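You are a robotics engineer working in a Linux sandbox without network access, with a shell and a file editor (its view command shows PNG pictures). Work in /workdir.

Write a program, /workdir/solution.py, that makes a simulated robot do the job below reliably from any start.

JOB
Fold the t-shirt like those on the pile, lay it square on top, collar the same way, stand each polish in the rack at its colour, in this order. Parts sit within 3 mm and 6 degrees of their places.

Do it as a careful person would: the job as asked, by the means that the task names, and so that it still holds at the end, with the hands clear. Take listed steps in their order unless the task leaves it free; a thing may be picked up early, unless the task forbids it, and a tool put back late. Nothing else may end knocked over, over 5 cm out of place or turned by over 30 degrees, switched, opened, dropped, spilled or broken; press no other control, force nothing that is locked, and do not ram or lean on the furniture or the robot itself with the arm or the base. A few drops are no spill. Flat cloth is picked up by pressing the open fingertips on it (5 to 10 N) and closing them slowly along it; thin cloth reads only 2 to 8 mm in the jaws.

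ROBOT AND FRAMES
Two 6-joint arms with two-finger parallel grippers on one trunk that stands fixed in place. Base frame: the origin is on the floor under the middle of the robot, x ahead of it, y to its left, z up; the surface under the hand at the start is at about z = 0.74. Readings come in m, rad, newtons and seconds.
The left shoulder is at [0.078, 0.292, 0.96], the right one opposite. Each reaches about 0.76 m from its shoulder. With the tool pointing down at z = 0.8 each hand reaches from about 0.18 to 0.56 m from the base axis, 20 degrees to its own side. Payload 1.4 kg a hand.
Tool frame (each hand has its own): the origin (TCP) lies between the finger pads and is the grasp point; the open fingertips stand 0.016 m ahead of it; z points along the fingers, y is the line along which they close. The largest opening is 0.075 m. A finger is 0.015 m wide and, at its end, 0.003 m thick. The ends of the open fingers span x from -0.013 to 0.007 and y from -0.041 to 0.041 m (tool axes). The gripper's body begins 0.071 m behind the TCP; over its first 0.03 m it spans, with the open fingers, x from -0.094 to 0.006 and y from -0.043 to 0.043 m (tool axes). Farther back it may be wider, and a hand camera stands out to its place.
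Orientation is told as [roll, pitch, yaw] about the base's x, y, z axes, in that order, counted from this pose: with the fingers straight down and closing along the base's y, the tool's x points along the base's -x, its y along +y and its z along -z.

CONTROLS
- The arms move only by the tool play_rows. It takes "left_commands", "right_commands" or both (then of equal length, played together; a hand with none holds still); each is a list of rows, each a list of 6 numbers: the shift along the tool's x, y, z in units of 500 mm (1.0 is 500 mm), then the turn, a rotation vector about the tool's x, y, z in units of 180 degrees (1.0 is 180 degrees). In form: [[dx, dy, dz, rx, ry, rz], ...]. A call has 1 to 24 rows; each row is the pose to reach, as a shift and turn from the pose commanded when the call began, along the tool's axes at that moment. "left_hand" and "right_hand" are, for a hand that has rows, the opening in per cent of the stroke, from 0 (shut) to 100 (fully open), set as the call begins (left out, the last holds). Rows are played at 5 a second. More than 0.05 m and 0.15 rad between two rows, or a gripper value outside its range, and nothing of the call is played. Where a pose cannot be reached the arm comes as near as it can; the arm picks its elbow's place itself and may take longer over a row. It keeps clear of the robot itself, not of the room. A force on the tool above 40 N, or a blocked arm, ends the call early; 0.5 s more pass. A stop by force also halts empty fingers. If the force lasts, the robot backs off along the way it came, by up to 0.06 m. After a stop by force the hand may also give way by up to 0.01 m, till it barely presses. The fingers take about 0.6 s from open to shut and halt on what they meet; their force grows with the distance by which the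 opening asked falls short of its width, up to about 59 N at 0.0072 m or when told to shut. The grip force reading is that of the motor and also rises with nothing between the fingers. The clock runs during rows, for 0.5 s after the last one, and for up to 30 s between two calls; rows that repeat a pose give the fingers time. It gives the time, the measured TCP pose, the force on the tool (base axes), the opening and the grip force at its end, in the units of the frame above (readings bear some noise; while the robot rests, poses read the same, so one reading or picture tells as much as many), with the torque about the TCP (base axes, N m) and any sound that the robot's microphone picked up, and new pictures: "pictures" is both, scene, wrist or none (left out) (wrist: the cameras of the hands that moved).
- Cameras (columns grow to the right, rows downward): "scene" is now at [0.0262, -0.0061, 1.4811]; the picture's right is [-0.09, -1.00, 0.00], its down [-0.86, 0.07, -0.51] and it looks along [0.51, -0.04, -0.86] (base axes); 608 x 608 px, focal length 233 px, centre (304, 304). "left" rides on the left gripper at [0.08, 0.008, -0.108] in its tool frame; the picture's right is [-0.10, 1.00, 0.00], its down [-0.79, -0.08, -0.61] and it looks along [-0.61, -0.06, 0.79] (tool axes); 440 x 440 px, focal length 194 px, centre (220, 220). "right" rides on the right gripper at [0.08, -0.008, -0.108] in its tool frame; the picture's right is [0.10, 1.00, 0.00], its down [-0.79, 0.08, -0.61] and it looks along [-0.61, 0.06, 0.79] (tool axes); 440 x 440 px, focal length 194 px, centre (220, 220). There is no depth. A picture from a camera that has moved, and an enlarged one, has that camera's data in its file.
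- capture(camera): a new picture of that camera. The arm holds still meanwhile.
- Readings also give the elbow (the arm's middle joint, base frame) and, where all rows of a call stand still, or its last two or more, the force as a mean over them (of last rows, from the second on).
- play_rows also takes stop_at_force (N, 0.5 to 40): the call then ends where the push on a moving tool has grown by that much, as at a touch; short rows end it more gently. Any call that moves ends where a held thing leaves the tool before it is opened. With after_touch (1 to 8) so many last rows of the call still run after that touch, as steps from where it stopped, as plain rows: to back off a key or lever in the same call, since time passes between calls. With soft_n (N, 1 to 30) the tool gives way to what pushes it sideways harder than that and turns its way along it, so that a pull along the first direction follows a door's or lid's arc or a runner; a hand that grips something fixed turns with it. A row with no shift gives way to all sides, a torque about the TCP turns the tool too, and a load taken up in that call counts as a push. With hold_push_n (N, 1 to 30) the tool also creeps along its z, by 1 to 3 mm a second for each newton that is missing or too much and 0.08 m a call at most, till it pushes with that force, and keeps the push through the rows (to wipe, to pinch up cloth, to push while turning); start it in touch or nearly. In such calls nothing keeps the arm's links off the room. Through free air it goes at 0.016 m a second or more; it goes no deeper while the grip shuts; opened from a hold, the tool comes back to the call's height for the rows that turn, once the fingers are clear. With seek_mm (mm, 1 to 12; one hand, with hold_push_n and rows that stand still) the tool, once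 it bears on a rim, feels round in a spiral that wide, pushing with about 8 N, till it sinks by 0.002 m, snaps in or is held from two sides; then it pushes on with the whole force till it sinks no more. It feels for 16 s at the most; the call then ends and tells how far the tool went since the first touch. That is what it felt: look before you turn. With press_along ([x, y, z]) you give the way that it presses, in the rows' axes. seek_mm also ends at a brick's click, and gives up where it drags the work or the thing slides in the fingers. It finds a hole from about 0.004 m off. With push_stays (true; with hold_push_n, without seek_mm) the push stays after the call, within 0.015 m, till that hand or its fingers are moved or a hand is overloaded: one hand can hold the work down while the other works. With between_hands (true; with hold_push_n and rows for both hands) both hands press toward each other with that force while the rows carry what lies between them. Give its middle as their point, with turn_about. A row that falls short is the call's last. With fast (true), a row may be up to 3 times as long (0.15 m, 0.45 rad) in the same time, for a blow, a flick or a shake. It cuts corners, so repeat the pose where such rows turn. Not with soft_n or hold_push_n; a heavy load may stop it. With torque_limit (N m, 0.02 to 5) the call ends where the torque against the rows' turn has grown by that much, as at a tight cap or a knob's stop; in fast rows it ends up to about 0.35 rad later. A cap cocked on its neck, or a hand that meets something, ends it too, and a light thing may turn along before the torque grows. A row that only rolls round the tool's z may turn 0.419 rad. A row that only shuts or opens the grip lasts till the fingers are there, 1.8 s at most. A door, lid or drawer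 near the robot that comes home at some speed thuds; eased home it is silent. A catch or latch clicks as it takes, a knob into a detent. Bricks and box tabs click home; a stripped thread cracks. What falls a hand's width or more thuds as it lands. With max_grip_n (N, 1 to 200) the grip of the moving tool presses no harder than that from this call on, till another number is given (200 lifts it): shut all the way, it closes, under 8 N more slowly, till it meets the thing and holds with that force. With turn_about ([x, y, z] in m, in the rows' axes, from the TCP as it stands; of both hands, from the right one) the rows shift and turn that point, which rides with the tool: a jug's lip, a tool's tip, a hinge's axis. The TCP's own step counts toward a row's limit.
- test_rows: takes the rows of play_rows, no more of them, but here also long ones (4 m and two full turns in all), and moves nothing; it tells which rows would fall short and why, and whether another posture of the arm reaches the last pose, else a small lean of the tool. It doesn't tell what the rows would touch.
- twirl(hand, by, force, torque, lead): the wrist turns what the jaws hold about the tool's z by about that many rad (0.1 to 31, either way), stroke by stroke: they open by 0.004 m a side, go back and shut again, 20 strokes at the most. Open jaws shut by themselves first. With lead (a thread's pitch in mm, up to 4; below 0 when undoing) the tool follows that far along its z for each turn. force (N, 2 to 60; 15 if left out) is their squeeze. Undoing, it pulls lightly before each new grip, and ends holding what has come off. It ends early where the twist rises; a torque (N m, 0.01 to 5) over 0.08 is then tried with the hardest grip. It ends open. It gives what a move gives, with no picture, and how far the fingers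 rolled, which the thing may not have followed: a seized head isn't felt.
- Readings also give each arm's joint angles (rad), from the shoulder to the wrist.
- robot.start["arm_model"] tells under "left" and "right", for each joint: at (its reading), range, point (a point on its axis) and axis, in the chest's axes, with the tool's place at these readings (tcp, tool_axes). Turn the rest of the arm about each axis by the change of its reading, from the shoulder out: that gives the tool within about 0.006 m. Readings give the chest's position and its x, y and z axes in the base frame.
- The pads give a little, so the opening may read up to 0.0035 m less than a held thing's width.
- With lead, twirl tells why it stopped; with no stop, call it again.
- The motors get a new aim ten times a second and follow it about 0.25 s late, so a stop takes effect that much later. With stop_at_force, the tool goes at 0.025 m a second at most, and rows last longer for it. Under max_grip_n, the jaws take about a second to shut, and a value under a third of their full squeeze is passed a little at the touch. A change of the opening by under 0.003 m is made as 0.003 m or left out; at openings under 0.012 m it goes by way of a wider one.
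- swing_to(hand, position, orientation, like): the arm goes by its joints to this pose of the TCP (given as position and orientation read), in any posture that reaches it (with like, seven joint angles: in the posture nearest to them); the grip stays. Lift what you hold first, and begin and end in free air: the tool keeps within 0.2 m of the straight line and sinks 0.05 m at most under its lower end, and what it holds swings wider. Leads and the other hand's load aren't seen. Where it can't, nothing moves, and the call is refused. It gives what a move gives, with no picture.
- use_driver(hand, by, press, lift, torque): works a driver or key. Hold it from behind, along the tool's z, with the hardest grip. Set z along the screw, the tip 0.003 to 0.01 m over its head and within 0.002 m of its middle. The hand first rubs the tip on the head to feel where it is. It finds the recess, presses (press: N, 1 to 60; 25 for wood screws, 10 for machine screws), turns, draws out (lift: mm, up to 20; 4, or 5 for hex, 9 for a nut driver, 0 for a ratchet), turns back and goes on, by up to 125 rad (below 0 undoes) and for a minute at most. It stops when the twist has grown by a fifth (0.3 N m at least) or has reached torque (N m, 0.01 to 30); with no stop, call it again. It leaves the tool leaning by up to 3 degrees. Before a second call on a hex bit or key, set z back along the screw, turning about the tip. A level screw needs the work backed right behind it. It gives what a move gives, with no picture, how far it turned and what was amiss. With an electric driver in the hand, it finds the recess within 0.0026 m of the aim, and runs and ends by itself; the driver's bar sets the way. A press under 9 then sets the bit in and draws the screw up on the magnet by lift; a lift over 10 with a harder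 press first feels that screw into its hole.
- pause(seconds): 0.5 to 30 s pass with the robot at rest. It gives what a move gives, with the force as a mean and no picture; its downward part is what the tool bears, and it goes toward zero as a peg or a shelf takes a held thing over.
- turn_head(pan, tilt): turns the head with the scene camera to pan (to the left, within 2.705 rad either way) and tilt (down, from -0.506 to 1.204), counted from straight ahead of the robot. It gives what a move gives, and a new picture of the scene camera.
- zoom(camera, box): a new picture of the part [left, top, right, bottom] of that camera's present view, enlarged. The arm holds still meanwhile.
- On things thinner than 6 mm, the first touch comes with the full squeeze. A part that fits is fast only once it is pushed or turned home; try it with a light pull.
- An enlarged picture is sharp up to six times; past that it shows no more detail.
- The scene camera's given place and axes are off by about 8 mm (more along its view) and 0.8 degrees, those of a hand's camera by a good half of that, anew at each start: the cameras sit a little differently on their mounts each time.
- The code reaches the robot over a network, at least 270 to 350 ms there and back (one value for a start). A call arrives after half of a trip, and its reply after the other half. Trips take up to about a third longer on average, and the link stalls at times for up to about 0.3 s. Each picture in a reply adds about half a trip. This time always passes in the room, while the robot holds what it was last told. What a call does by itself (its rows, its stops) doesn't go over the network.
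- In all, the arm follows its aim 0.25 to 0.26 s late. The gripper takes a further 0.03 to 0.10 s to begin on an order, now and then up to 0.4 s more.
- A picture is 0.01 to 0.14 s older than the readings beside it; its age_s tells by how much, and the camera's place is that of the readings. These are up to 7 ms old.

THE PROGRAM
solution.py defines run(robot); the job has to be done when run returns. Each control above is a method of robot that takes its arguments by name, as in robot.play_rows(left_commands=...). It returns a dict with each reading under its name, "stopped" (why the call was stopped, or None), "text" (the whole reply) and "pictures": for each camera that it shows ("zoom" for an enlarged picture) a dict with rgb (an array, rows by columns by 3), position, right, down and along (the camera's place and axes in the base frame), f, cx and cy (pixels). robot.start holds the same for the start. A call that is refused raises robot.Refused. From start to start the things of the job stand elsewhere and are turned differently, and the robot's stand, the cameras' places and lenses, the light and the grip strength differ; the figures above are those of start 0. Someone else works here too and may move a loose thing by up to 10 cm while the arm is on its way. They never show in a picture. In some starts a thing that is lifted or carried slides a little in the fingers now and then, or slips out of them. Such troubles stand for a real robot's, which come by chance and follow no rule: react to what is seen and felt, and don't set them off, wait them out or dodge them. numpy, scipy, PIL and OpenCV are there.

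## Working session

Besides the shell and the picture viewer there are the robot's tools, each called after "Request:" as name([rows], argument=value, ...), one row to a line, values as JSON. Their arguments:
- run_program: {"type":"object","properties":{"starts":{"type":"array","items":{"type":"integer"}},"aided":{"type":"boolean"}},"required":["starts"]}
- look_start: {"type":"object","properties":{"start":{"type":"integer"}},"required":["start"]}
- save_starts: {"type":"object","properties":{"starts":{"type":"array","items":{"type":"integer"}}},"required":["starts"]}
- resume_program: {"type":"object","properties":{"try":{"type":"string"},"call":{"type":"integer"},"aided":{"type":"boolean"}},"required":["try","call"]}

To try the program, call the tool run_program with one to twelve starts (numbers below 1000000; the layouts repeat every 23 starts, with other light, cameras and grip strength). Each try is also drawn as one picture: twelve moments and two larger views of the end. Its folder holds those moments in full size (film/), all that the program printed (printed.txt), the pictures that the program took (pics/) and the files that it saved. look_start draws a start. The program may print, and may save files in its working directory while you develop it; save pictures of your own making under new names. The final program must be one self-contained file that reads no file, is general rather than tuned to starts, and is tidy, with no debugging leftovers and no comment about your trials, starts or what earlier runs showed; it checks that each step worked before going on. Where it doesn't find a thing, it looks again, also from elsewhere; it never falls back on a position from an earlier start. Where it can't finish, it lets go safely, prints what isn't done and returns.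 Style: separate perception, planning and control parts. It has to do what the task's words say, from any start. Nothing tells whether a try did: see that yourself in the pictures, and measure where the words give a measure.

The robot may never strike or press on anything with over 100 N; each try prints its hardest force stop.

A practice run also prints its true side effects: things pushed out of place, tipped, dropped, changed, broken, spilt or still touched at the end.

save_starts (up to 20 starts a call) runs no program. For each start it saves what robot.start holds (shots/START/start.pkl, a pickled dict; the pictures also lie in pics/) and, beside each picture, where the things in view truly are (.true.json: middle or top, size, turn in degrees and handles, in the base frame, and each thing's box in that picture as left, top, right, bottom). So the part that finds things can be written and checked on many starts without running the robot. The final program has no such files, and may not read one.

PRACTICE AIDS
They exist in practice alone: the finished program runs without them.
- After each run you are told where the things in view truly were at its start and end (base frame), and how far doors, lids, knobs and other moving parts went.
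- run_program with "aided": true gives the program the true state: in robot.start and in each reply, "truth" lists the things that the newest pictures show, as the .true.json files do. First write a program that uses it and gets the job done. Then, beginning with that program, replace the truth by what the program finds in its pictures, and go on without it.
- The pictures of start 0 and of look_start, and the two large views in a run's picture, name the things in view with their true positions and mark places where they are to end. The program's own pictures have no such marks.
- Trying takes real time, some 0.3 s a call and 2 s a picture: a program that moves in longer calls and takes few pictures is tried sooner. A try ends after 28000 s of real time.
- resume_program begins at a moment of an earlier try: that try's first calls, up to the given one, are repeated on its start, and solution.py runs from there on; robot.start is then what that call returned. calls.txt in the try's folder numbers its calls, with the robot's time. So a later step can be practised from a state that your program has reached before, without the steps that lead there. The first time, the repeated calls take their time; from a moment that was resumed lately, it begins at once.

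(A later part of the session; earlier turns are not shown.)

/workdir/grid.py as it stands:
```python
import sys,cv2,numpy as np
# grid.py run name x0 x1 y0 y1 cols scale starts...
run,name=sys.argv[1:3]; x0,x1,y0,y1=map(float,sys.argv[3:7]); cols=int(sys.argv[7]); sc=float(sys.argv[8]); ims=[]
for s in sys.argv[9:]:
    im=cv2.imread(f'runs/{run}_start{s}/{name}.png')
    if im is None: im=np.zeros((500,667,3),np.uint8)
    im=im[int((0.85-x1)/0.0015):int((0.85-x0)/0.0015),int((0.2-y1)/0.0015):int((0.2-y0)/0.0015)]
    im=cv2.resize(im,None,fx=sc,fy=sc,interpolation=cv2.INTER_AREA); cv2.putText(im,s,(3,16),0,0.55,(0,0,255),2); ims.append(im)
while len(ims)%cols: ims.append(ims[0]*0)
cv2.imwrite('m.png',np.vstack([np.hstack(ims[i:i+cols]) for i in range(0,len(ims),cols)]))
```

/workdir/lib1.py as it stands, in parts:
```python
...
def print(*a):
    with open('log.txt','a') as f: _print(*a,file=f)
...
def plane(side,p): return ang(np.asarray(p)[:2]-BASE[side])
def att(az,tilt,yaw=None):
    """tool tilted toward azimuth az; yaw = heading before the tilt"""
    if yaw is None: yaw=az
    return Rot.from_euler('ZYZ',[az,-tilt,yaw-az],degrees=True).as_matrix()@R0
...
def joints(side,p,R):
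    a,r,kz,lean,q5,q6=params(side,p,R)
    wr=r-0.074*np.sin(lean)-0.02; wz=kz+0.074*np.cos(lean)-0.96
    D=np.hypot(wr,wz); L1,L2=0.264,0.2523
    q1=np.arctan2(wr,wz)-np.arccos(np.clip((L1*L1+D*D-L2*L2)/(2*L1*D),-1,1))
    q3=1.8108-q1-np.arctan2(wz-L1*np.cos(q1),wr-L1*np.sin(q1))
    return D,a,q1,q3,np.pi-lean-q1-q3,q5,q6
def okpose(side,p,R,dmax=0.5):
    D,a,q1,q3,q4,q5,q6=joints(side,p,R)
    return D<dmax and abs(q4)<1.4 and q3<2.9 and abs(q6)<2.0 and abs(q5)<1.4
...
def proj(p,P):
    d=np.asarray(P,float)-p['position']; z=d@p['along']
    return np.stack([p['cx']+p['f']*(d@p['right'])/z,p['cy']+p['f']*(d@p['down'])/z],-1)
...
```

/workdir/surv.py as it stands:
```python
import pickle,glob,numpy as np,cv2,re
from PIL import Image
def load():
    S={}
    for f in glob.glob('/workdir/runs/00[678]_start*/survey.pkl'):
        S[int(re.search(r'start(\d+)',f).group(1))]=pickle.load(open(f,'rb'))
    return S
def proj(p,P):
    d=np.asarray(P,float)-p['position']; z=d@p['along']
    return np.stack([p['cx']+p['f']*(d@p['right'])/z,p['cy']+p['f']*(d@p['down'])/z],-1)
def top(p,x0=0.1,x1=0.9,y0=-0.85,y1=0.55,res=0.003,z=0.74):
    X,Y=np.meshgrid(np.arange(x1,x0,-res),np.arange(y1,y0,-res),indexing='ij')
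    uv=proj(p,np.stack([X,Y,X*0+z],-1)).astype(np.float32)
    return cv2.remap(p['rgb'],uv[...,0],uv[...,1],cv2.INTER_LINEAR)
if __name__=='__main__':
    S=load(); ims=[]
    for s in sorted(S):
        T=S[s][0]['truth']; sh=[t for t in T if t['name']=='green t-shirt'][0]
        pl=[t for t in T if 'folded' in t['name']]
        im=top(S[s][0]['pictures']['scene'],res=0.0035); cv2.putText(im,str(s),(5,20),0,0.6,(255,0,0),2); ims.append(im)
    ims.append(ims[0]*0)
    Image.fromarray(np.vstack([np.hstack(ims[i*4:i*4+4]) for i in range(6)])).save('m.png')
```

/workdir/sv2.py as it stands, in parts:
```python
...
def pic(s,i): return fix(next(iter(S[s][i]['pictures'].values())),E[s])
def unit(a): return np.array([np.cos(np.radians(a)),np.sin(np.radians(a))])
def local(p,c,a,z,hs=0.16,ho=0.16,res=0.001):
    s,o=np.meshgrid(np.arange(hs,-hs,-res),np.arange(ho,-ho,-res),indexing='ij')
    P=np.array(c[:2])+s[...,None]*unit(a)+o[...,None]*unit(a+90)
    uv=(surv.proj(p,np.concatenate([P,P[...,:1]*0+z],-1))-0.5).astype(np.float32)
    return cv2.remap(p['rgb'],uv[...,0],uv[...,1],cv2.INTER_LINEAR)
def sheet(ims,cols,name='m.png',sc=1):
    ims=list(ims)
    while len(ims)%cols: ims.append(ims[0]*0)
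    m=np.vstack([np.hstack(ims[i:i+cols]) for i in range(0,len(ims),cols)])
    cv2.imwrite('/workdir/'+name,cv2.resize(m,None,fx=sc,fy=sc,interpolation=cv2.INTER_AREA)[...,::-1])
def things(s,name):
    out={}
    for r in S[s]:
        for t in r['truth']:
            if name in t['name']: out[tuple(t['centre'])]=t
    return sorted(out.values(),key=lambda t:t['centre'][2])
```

View /workdir/m.png

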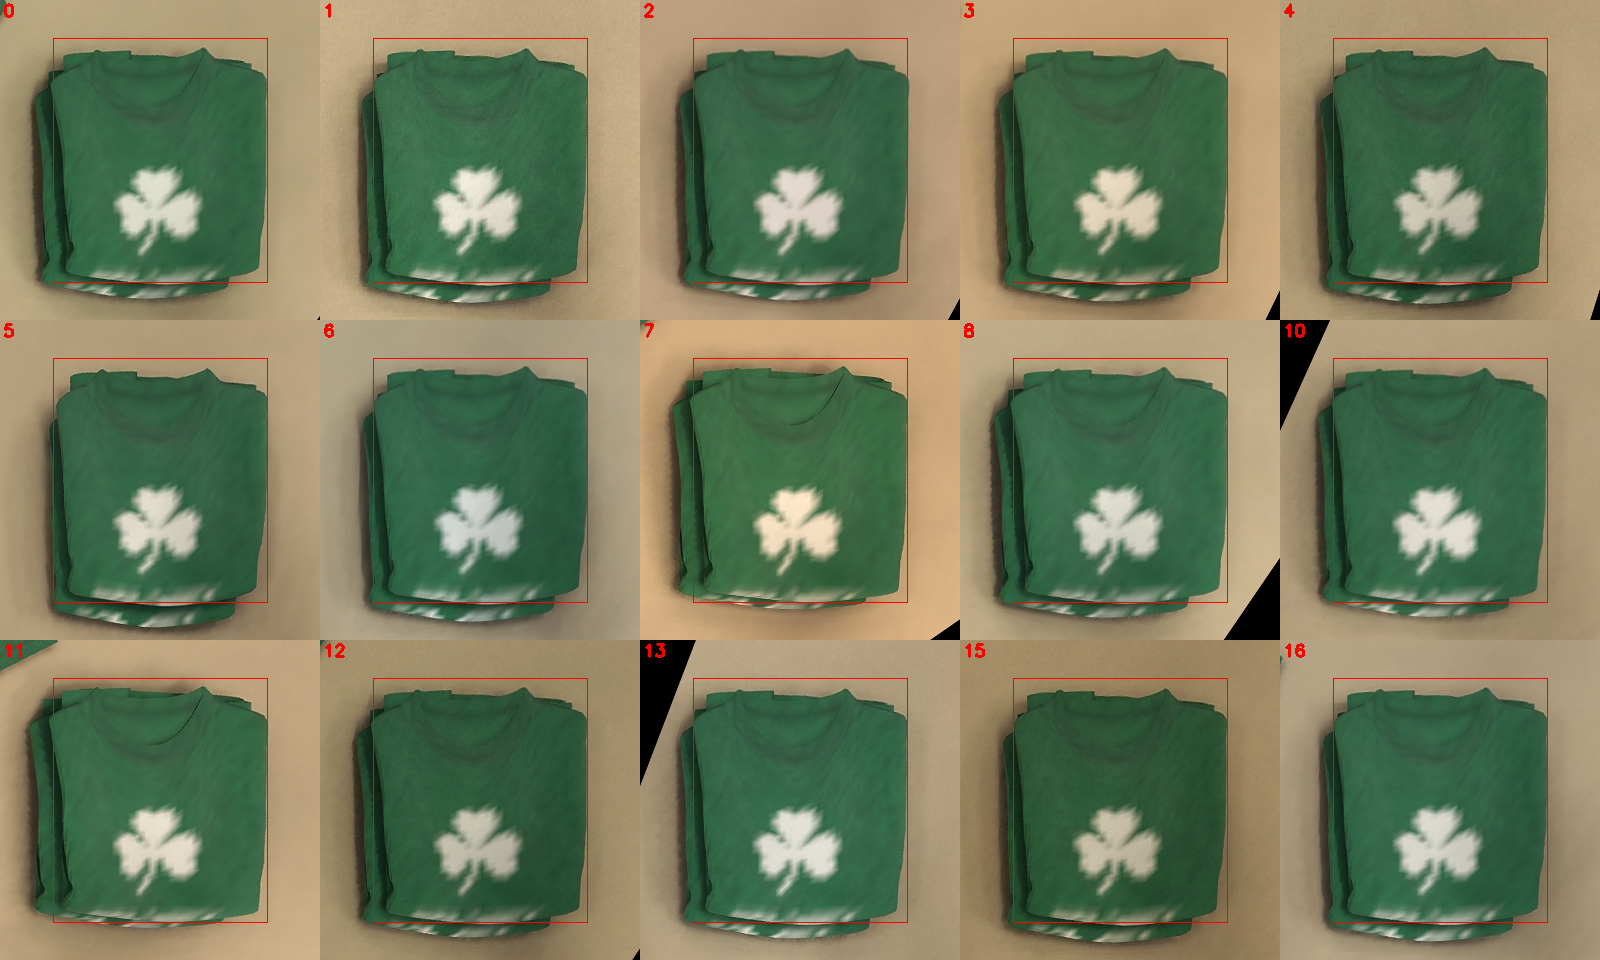

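```bash
cd /workdir; python3 - <<'E'
from sv2 import *
ims=[]
for s in range(23):
    t=things(s,'rack')[0]
    best=min(range(1,4),key=lambda i:np.linalg.norm(surv.proj(pic(s,i),t['centre'])-304)-0.01*pic(s,i)['f'])
    im=local(pic(s,best),t['centre'],t['yaw'],0.76,0.09,0.07,0.0005);cv2.putText(im,str(s),(3,16),0,0.55,(255,0,0),2); ims.append(im)
    print(s,t['centre'][:2],t['yaw'],'r',round(np.hypot(t['centre'][0]-0.06,t['centre'][1]-0.3),2),[(p['centre'][:2],round(np.hypot(p['centre'][0]-0.06,p['centre'][1]-0.3),2)) for p in things(s,'polish')])
sheet(ims[:18],6)
sheet([pic(s,i)['rgb'] for s in (1,5,8) for i in (2,3)],2,'m0.png')
E
```

```text
0 [0.665, 0.279] -38.0 r 0.61 [([0.597, 0.154], np.float64(0.56)), ([0.514, 0.343], np.float64(0.46)), ([0.514, 0.15], np.float64(0.48)), ([0.415, 0.123], np.float64(0.4)), ([0.452, 0.228], np.float64(0.4))]
1 [0.635, 0.263] -119.0 r 0.58 [([0.43, 0.134], np.float64(0.41)), ([0.46, 0.405], np.float64(0.41)), ([0.395, 0.313], np.float64(0.34)), ([0.4, 0.182], np.float64(0.36)), ([0.423, 0.23], np.float64(0.37))]
2 [0.618, 0.291] 122.0 r 0.56 [([0.403, 0.13], np.float64(0.38)), ([0.461, 0.252], np.float64(0.4)), ([0.411, 0.31], np.float64(0.35)), ([0.454, 0.127], np.float64(0.43)), ([0.298, 0.149], np.float64(0.28))]
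3 [0.646, 0.189] -76.0 r 0.6 [([0.464, 0.069], np.float64(0.47)), ([0.522, 0.242], np.float64(0.47)), ([0.411, 0.251], np.float64(0.35)), ([0.507, 0.193], np.float64(0.46)), ([0.322, 0.105], np.float64(0.33))]
4 [0.582, 0.183] -103.0 r 0.53 [([0.456, 0.105], np.float64(0.44)), ([0.439, 0.251], np.float64(0.38)), ([0.379, 0.299], np.float64(0.32)), ([0.391, 0.199], np.float64(0.35)), ([0.296, 0.147], np.float64(0.28))]
5 [0.706, 0.308] 113.0 r 0.65 [([0.354, 0.146], np.float64(0.33)), ([0.568, 0.283], np.float64(0.51)), ([0.23, 0.141], np.float64(0.23)), ([0.492, 0.351], np.float64(0.44)), ([0.48, 0.203], np.float64(0.43))]
6 [0.658, 0.25] -2.0 r 0.6 [([0.483, 0.172], np.float64(0.44)), ([0.375, 0.39], np.float64(0.33)), ([0.322, 0.253], np.float64(0.27)), ([0.446, 0.102], np.float64(0.43)), ([0.302, 0.154], np.float64(0.28))]
7 [0.586, 0.323] -94.0 r 0.53 [([0.423, 0.164], np.float64(0.39)), ([0.482, 0.243], np.float64(0.43)), ([0.269, 0.148], np.float64(0.26)), ([0.353, 0.166], np.float64(0.32)), ([0.32, 0.108], np.float64(0.32))]
8 [0.63, 0.266] 125.0 r 0.57 [([0.51, 0.017], np.float64(0.53)), ([0.456, 0.251], np.float64(0.4)), ([0.364, 0.285], np.float64(0.3)), ([0.504, 0.138], np.float64(0.47)), ([0.33, 0.126], np.float64(0.32))]
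9 [0.65, 0.244] -108.0 r 0.59 [([0.386, 0.123], np.float64(0.37)), ([0.456, 0.318], np.float64(0.4)), ([0.354, 0.316], np.float64(0.29)), ([0.526, 0.242], np.float64(0.47)), ([0.423, 0.267], np.float64(0.36))]
10 [0.652, 0.314] -72.0 r 0.59 [([0.467, 0.113], np.float64(0.45)), ([0.435, 0.194], np.float64(0.39)), ([0.282, 0.239], np.float64(0.23)), ([0.524, 0.233], np.float64(0.47)), ([0.339, 0.287], np.float64(0.28))]
11 [0.578, 0.295] -33.0 r 0.52 [([0.42, 0.113], np.float64(0.41)), ([0.444, 0.299], np.float64(0.38)), ([0.265, 0.218], np.float64(0.22)), ([0.353, 0.131], np.float64(0.34)), ([0.225, 0.142], np.float64(0.23))]
12 [0.578, 0.24] -70.0 r 0.52 [([0.351, 0.175], np.float64(0.32)), ([0.365, 0.271], np.float64(0.31)), ([0.305, 0.34], np.float64(0.25)), ([0.303, 0.128], np.float64(0.3)), ([0.313, 0.225], np.float64(0.26))]
13 [0.623, 0.299] -89.0 r 0.56 [([0.451, 0.164], np.float64(0.41)), ([0.374, 0.321], np.float64(0.31)), ([0.273, 0.249], np.float64(0.22)), ([0.504, 0.214], np.float64(0.45)), ([0.379, 0.194], np.float64(0.34))]
14 [0.691, 0.243] 53.0 r 0.63 [([0.53, 0.161], np.float64(0.49)), ([0.564, 0.279], np.float64(0.5)), ([0.502, 0.3], np.float64(0.44)), ([0.465, 0.142], np.float64(0.43)), ([0.509, 0.206], np.float64(0.46))]
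15 [0.579, 0.227] -97.0 r 0.52 [([0.422, 0.255], np.float64(0.36)), ([0.442, 0.306], np.float64(0.38)), ([0.339, 0.347], np.float64(0.28)), ([0.438, 0.191], np.float64(0.39)), ([0.345, 0.108], np.float64(0.34))]
16 [0.557, 0.229] -89.0 r 0.5 [([0.344, 0.099], np.float64(0.35)), ([0.629, 0.341], np.float64(0.57)), ([0.326, 0.246], np.float64(0.27)), ([0.413, 0.127], np.float64(0.39)), ([0.425, 0.259], np.float64(0.37))]
17 [0.685, 0.256] -33.0 r 0.63 [([0.505, 0.189], np.float64(0.46)), ([0.549, 0.368], np.float64(0.49)), ([0.469, 0.283], np.float64(0.41)), ([0.448, 0.129], np.float64(0.42)), ([0.482, 0.07], np.float64(0.48))]
18 [0.579, 0.25] 78.0 r 0.52 [([0.429, 0.138], np.float64(0.4)), ([0.435, 0.305], np.float64(0.38)), ([0.476, 0.39], np.float64(0.43)), ([0.459, 0.222], np.float64(0.41)), ([0.346, 0.136], np.float64(0.33))]
19 [0.645, 0.303] 45.0 r 0.59 [([0.511, 0.095], np.float64(0.5)), ([0.496, 0.308], np.float64(0.44)), ([0.505, 0.374], np.float64(0.45)), ([0.403, 0.178], np.float64(0.36)), ([0.405, 0.322], np.float64(0.35))]
20 [0.663, 0.247] -161.0 r 0.61 [([0.471, 0.17], np.float64(0.43)), ([0.527, 0.367], np.float64(0.47)), ([0.447, 0.334], np.float64(0.39)), ([0.36, 0.215], np.float64(0.31)), ([0.259, 0.102], np.float64(0.28))]
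21 [0.672, 0.248] -43.0 r 0.61 [([0.379, 0.144], np.float64(0.36)), ([0.506, 0.242], np.float64(0.45)), ([0.481, 0.439], np.float64(0.44)), ([0.308, 0.111], np.float64(0.31)), ([0.492, 0.308], np.float64(0.43))]
22 [0.689, 0.252] 78.0 r 0.63 [([0.376, 0.147], np.float64(0.35)), ([0.434, 0.32], np.float64(0.37)), ([0.265, 0.225], np.float64(0.22)), ([0.53, 0.247], np.float64(0.47)), ([0.465, 0.232], np.float64(0.41))]
```

View /workdir/m.png

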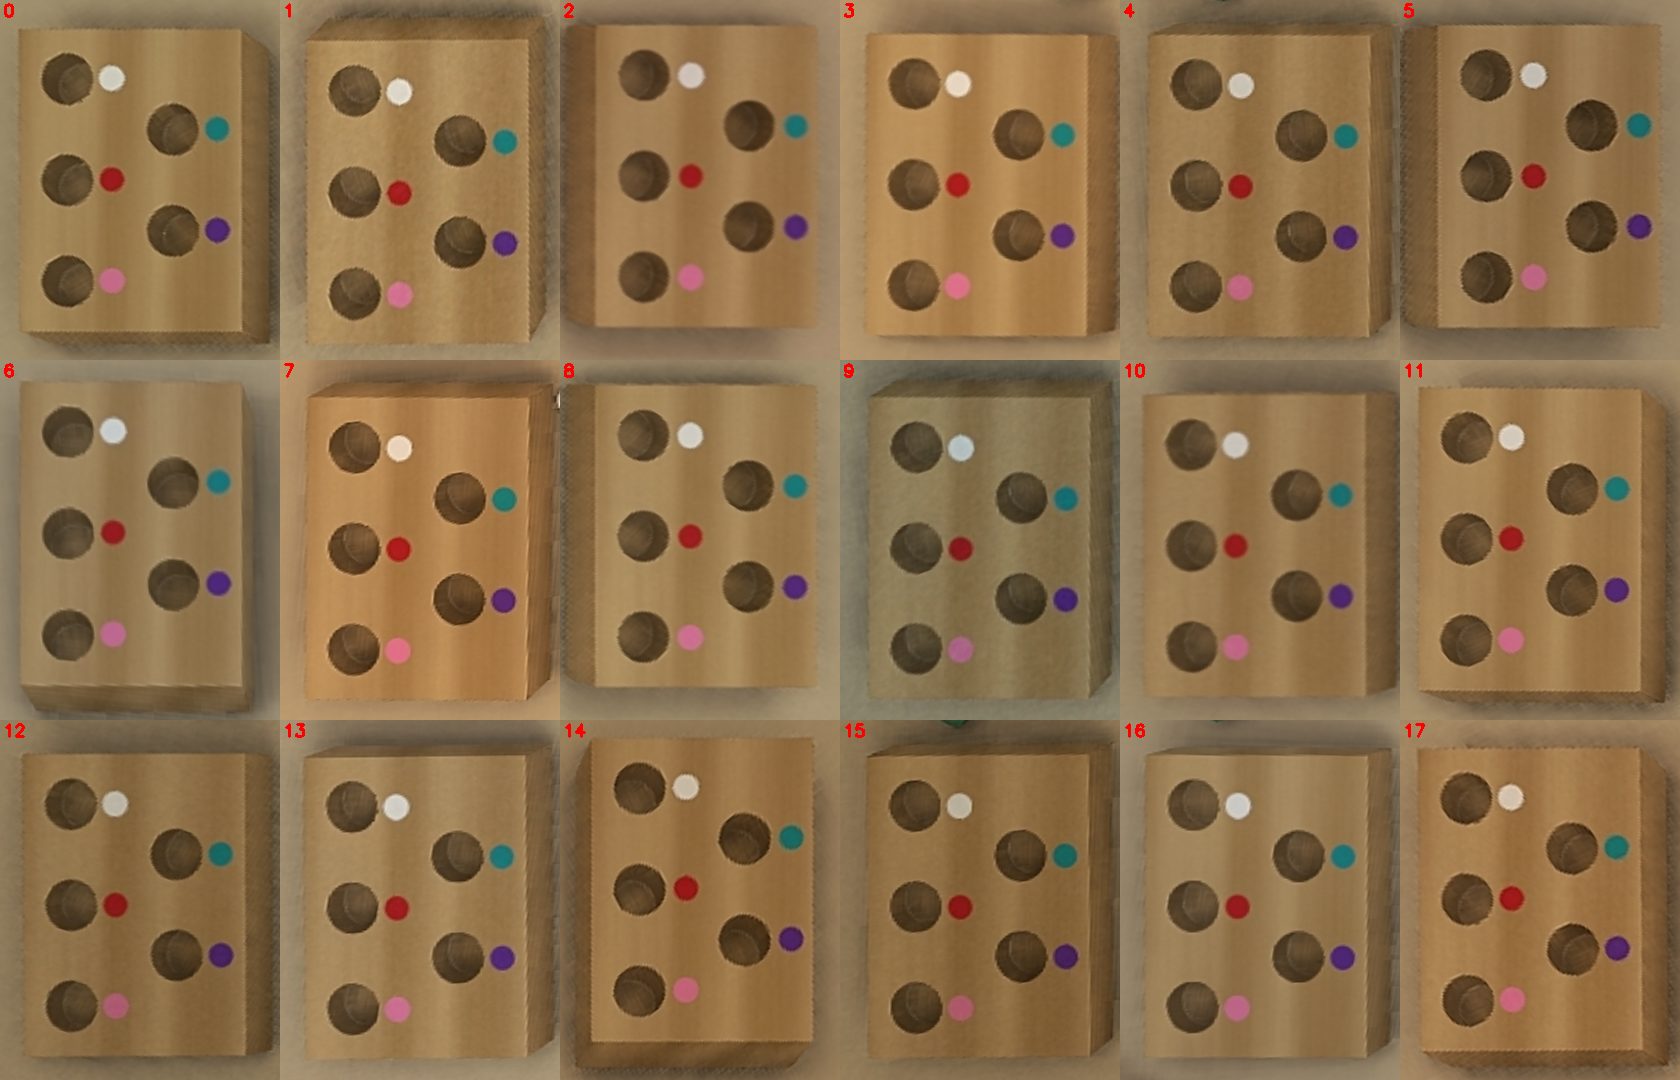

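View /workdir/m0.png

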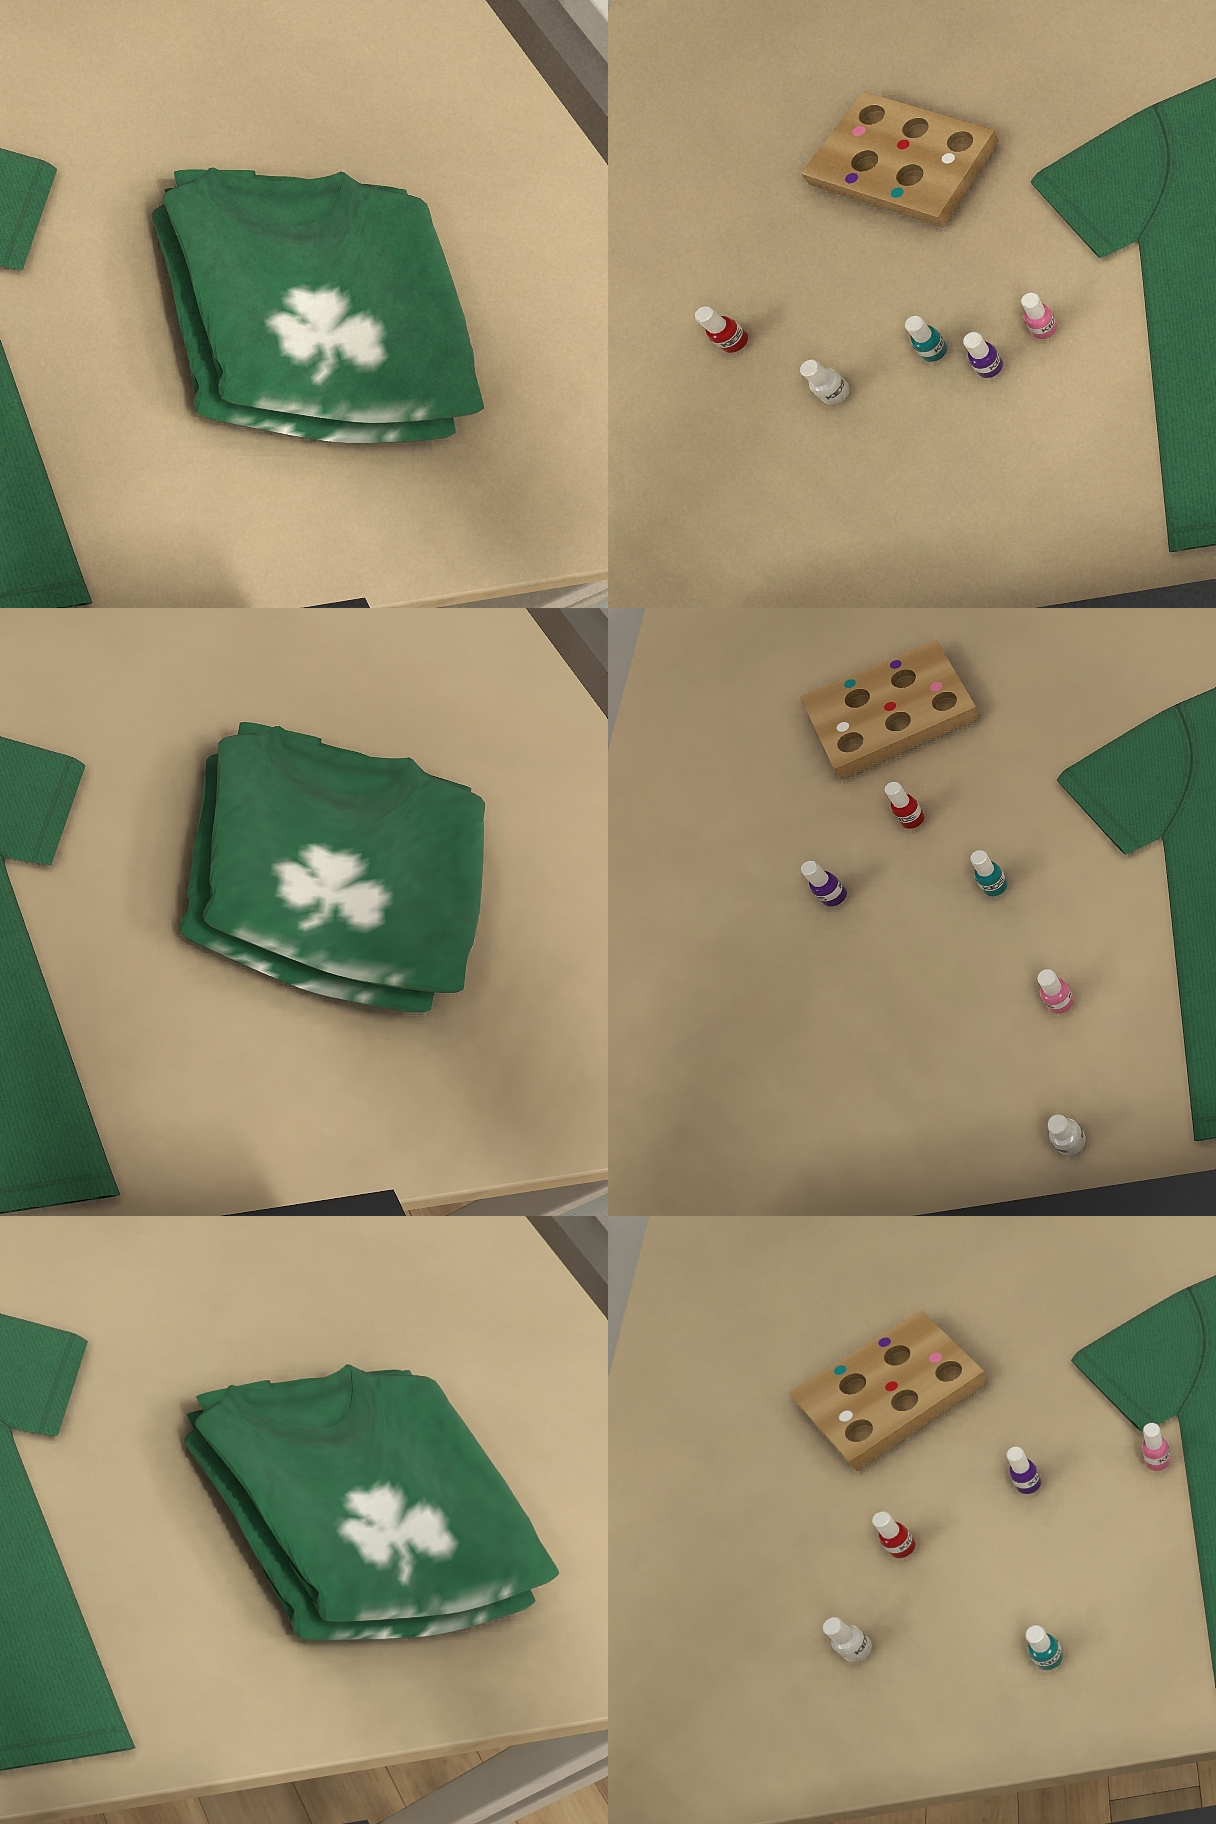

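```bash
cd /workdir; python3 - <<'E'
from sv2 import *
import lib1 as L
HO=[(0.0505,0.0365),(0,0.0365),(-0.0505,0.0365),(0.025,-0.0165),(-0.025,-0.0165)]
for s in range(23):
    t=things(s,'rack')[0]; out=[]
    for a,b in HO:
        p=np.array(t['centre'][:2])+a*unit(t['yaw'])+b*unit(t['yaw']+90)
        for l in range(0,90):
            R=L.att(L.plane('left',p),l)
            if L.joints('left',np.r_[p,0.805]+0.012*R[:,2],R)[0]<0.506: break
        out.append(l)
    print(s,sorted(out))
for r in (0.22,0.26,0.3,0.35,0.4,0.5):
  for l in (30,45,55):
    p=np.array([0.06+r,0.3,0.78]); print(r,l,[a for a in range(-180,180,15) if L.okpose('left',p,L.att(a,l),0.505) and L.joints('left',p,L.att(a,l))[0]>0.2])
import pickle
st=pickle.load(open('shots/0/start.pkl','rb')); print(st['arm_model']['left'])
im=pic(1,3)['rgb']; sheet([cv2.resize(im[270:420,70:470],None,fx=4,fy=4,interpolation=cv2.INTER_CUBIC)],1)
E
```

```text
0 [24, 27, 33, 36, 46]
1 [18, 23, 27, 32, 37]
2 [7, 13, 20, 20, 26]
3 [23, 28, 32, 37, 42]
4 [11, 11, 23, 24, 24]
5 [28, 33, 38, 42, 47]
6 [18, 24, 29, 36, 42]
7 [8, 10, 20, 21, 23]
8 [9, 17, 23, 24, 30]
9 [23, 26, 34, 36, 39]
10 [23, 26, 33, 36, 40]
11 [4, 6, 14, 16, 25]
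12 [6, 11, 15, 19, 24]
13 [17, 18, 30, 30, 30]
14 [24, 30, 37, 38, 44]
15 [8, 9, 21, 21, 21]
16 [2, 4, 14, 15, 18]
17 [29, 30, 39, 40, 52]
18 [2, 3, 5, 15, 16]
19 [12, 20, 25, 29, 33]
20 [24, 24, 35, 35, 46]
21 [26, 30, 35, 38, 49]
22 [27, 28, 31, 40, 42]
0.22 30 [-90, -75, 75, 90]
0.22 45 [-75, 75]
0.22 55 []
0.26 30 [-90, -75, -60, 60, 75, 90]
0.26 45 [-75, -60, 60, 75]
0.26 55 [-75, -60, 60, 75]
0.3 30 [-90, -75, -60, -45, -30, -15, 0, 15, 30, 45, 60, 75, 90]
0.3 45 [-75, -60, 60, 75]
0.3 55 [-75, -60, 60, 75]
0.35 30 [-90, -75, -60, -45, -30, -15, 0, 15, 30, 45, 60, 75, 90]
0.35 45 [-90, -75, -60, -45, -30, 30, 45, 60, 75, 90]
0.35 55 [-75, -60, -45, 45, 60, 75]
0.4 30 [-90, -75, -60, -45, -30, -15, 0, 15, 30, 45, 60, 75, 90]
0.4 45 [-90, -75, -60, -45, -30, -15, 0, 15, 30, 45, 60, 75, 90]
0.4 55 [-75, -60, -45, -30, -15, 15, 30, 45, 60, 75]
0.5 30 [-90, -75, -60, -45, -30, -15, 0, 15, 30, 45, 60, 75, 90]
0.5 45 [-75, -60, -45, -30, -15, 0, 15, 30, 45, 60, 75]
0.5 55 [-75, -60, -45, -30, -15, 0, 15, 30, 45, 60, 75]
{'at': [0.42673, 0.09495, 0.0, 1.54584, 1.52053, 1.57621, 0.42324], 'range': [[-2.58309, 3.01942], [-1.53589, 2.05949], [0.0, 0.0], [0.03491, 3.05433], [-1.53589, 1.53589], [0.03491, 3.10669], [-2.05949, 2.05949]], 'point': [[0.06, 0.3, -0.0409], [0.0782, 0.2917, 0.0], [0.0782, 0.2917, 0.0], [0.101, 0.2814, 0.2628], [0.3273, 0.1785, 0.3055], [0.3619, 0.1628, 0.2308], [0.3254, 0.1796, 0.1963]], 'axis': [[0.0, 0.0, -1.0], [0.4138, 0.9104, 0.0], [0.0, 0.0, 0.0], [0.4138, 0.9104, 0.0], [0.4138, 0.9104, 0.0], [0.9102, -0.4138, -0.0197], [0.0157, -0.0131, 0.9998]], 'slides': [False, False, False, False, False, False, False], 'tcp': [0.2793, 0.1814, 0.066], 'tool_axes': [[-0.9999, 0.0034, 0.0157], [0.0036, 0.9999, 0.0131], [-0.0157, 0.0131, -0.9998]]}
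```

View /workdir/m.png

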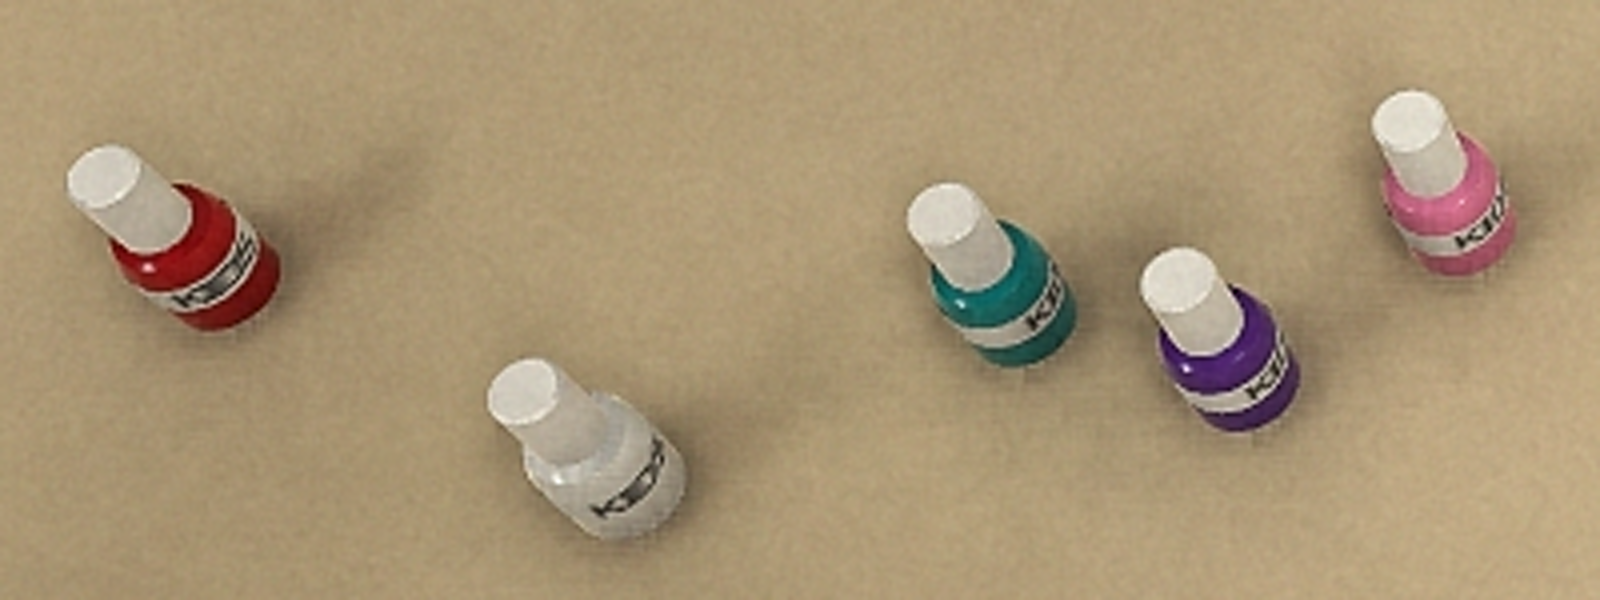

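```bash
cd /workdir; python3 grid.py 019 b_staged 0.15 0.75 -0.7 0.15 3 0.95 0 46 92 138 47 93
```

```text
(no output)
```

View /workdir/m.png

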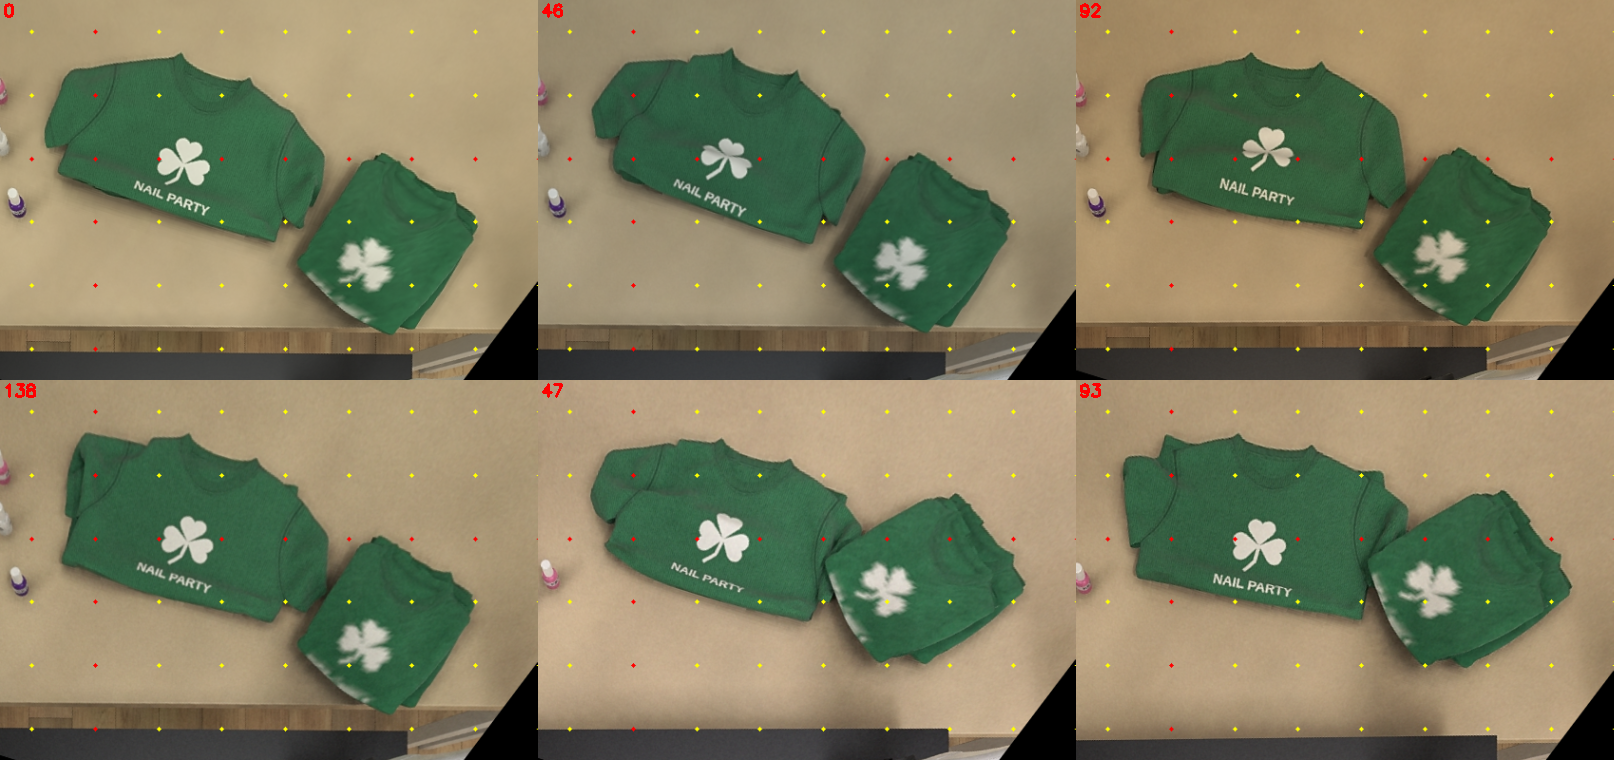

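```bash
cd /workdir; cat t2.py | cut -c1-260; head -c 2500 runs/016_*/log.txt
```

```text
from lib0 import *
import builtins,kin
pr=builtins.print
x0,c,phi=0.264,-0.14,-35
u=unit(phi); n=unit(phi+90)
Hc=np.array([x0+0.0+0.1075*abs(u[1]),c+0.18-0.1075*u[0]])
yl=plane('left',[0.276,-0.2475])
for t in np.linspace(0,1,9):
    o=0.1075-0.1675*(1-t); z=TZ+0.395-0.175*t
    p,R=auto('left',np.r_[Hc+0.02*u+o*n,z],yl+phi)
    pr(p,np.round(joints('left',p,R),3),np.round(joints('left',tip(p,R),R),3),kin.ik('left',tip(p,R),R))
==> runs/016_start4/log.txt <==
   4.1 clear l p [0.3585 0.4989 0.931 ] err [-1.5 -1.1  1. ] rot [ 0.1  0.2 -0.1] F [3.4, 1.2, 1.5] gap 0.0749 0.1 
   4.1 clear r p [ 0.1577 -0.6387  0.9316] err [-2.3  1.3  1.6] rot [-0.2  0.2  0.2] F [-0.3, 2.5, -0.4] gap 0.0749 0.0 
   9.7 above l p [ 0.3677 -0.241   0.8247] err [-0.4  0.  -2. ] rot [0.1 0.3 0.5] F [-6.2, 11.0, -0.6] gap 0.05 0.1 
  11.0 above l p [ 0.2974 -0.2971  0.8205] err [-2.6  0.4  0.5] rot [0.2 0.  0.3] F [-7.2, 15.3, -0.5] gap 0.05 0.0 
-45 34 0 [ 0.3954 -0.3954 -0.829 ] left hand would fall short: row 1, 2, 3, 4, 5, 6, 7 (row 1: the arm would meet the robot's body; short by 0.008 m and 0.052 rad; no clear posture reaches the last pose from here)
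-45 34 8 [ 0.3138 -0.477  -0.821 ] left hand would fall short: row 2, 3, 4, 5, 6, 7 (row 2: the arm would meet the robot's body; short by 0.021 m and 0.017 rad; no clear posture reaches the last pose from here)
-45 42 0 [ 0.4731 -0.4731 -0.7431] left hand would fall short: row 1, 2, 3, 4, 5, 6, 7 (row 1: the arm would meet the robot's body; short by 0.013 m and 0.087 rad; no clear posture reaches the last pose from here)
-45 42 8 [ 0.4    -0.5463 -0.7359] left hand would fall short: row 2, 3, 4, 5, 6, 7 (row 2: the arm would meet the robot's body; short by 0.007 m and 0.0 rad; no clear posture reaches the last pose from here)
-45 50 0 [ 0.5417 -0.5417 -0.6428] left hand would fall short: row 2, 3, 4, 5, 6, 7 (row 2: the arm would meet the robot's body; short by 0.007 m and 0.0 rad; no clear posture reaches the last pose from here)
-45 50 8 [ 0.4784 -0.6049 -0.6365] left hand would fall short: row 3, 4, 5, 6, 7 (row 3: the arm would meet the robot's body; short by 0.012 m and 0.0 rad; no clear posture reaches the last pose from here)
-60 32 0 [ 0.265  -0.4589 -0.848 ] left hand would fall short: row 3, 4, 5, 6, 7 (row 3: the arm would meet the robot's body; short by 0.003 m and 0.0 rad; no clear posture reaches the last pose from here)
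-60 32 8 [ 0.1627 -0.5179 -0.8398] left hand would fall short: row 4, 5, 6, 7 (row 4: the arm would meet the robot's body; short by 0.006 m and 0.0 rad; no clear posture reaches the last pose from here; it does with the tool turned by [-0.262, 0.367, -0.279] rad about the base axes)
-60 40 0 [ 0.3214 -0.5567 -0.766 ] left hand would fall short: row 3, 4, 5, 6, 7 (row 3: the arm would meet the robot's body; short by 0.009 m and 0.0 rad; no clear posture reaches the last pose from here)
-60 40 8 [ 0.2291 -0.61   -0.7586] left hand would fall short: row 4, 
==> runs/016_start47/log.txt <==
   4.4 clear l p [0.358  0.4971 0.931 ] err [-2.  -2.9  1. ] rot [0.2 0.2 0. ] F [-3.8, -3.2, -1.6] gap 0.0751 0.0 
   4.4 clear r p [ 0.1617 -0.6413  0.9319] err [ 1.7 -1.3  1.9] rot [-0.4  0.1  0.1] F [-0.1, -0.1, 1.0] gap 0.0751 0.0 
  10.1 above l p [ 0.2985 -0.2491  0.8216] err [-1.5 -1.6  1.6] rot [-0.4 -0.2  0.2] F [4.7, -11.3, 0.2] gap 0.05 0.1 
-45 22 0 [ 0.2649 -0.2649 -0.9272] left hand would fall short: row 2, 3, 4, 5, 6, 7 (row 2: the arm would meet the robot's body; short by 0.017 m and 0.0 rad; no clear posture reaches the last pose from here)
-45 22 8 [ 0.1736 -0.3561 -0.9182] left hand would fall short: row 2, 3, 4, 5, 6, 7 (row 2: the arm would meet the robot's body; short by 0.009 m and 0.0 rad; no clear posture reaches the last pose from here)
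-45 30 0 [ 0.3536 -0.3536 -0.866 ] left hand would fall short: row 1, 2, 3, 4, 5, 6, 7 (row 1: the arm would meet the robot's body; short by 0.005 m and 0.035 rad; no clear posture reaches the last pose from here)
-45 30 8 [ 0.2683 -0.4388 -0.8576] left hand would fall short: row 2, 3, 4, 5, 6, 7 (row 2: the arm would meet the robot's body; short by 0.019 m and 0.0 rad; no clear posture reaches the last pose from here)
-45 38 0 [ 0.4353 -0.4353 -0.788 ] left hand would fall short: row 1, 2, 3, 4, 5, 6, 7 (row 1: the arm would meet the robot's body; short by 0.009 m and 0.07 rad; no clear posture reaches the last pose from here)
-45 38 8 [ 0.3578 -0.5129 -0.7803] left hand would fall short: row 1, 2, 3, 4, 5, 6, 7 (row 1: the arm would meet the robot's body; short by 0.005 m and 0.035 rad; no clear posture reaches the last pose from here)
-60 20 0 [ 0.171  -0.2962 -0.9397] left hand would fall short: row 1, 4, 5, 6, 7 (row 1: the arm is stretched; short by 0.009 m and 0.035 rad; no clear posture reaches the last pose from here; it does with the tool turned by [-0.244, 0.419, -0.175] rad about the base axes)
-60 20 8 [ 0.0578 -0.3616 -0.9305] left hand would fall short: row 5, 6, 7 (row 5: the arm would meet the robot's body; short by 0.004 m and 0.0 rad; no clear posture reaches the last pose from here; it does with the tool turned by [-0.262, 0.419, -0.175] rad about the base axes)
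-60 28 0 [ 0.2347 -0.4066 -0.8829] left hand would fall short: row 4, 5, 6, 7 (row 4: the arm would meet the robot's body; short by 0.011 m and 0.0 rad; no clear posture reaches the last pose from here)
-60 28 8 [ 0.1283 -0.468  -0.8744] left hand would fall short: row 5, 6, 7 (row 5: the arm would meet the robot's body
```

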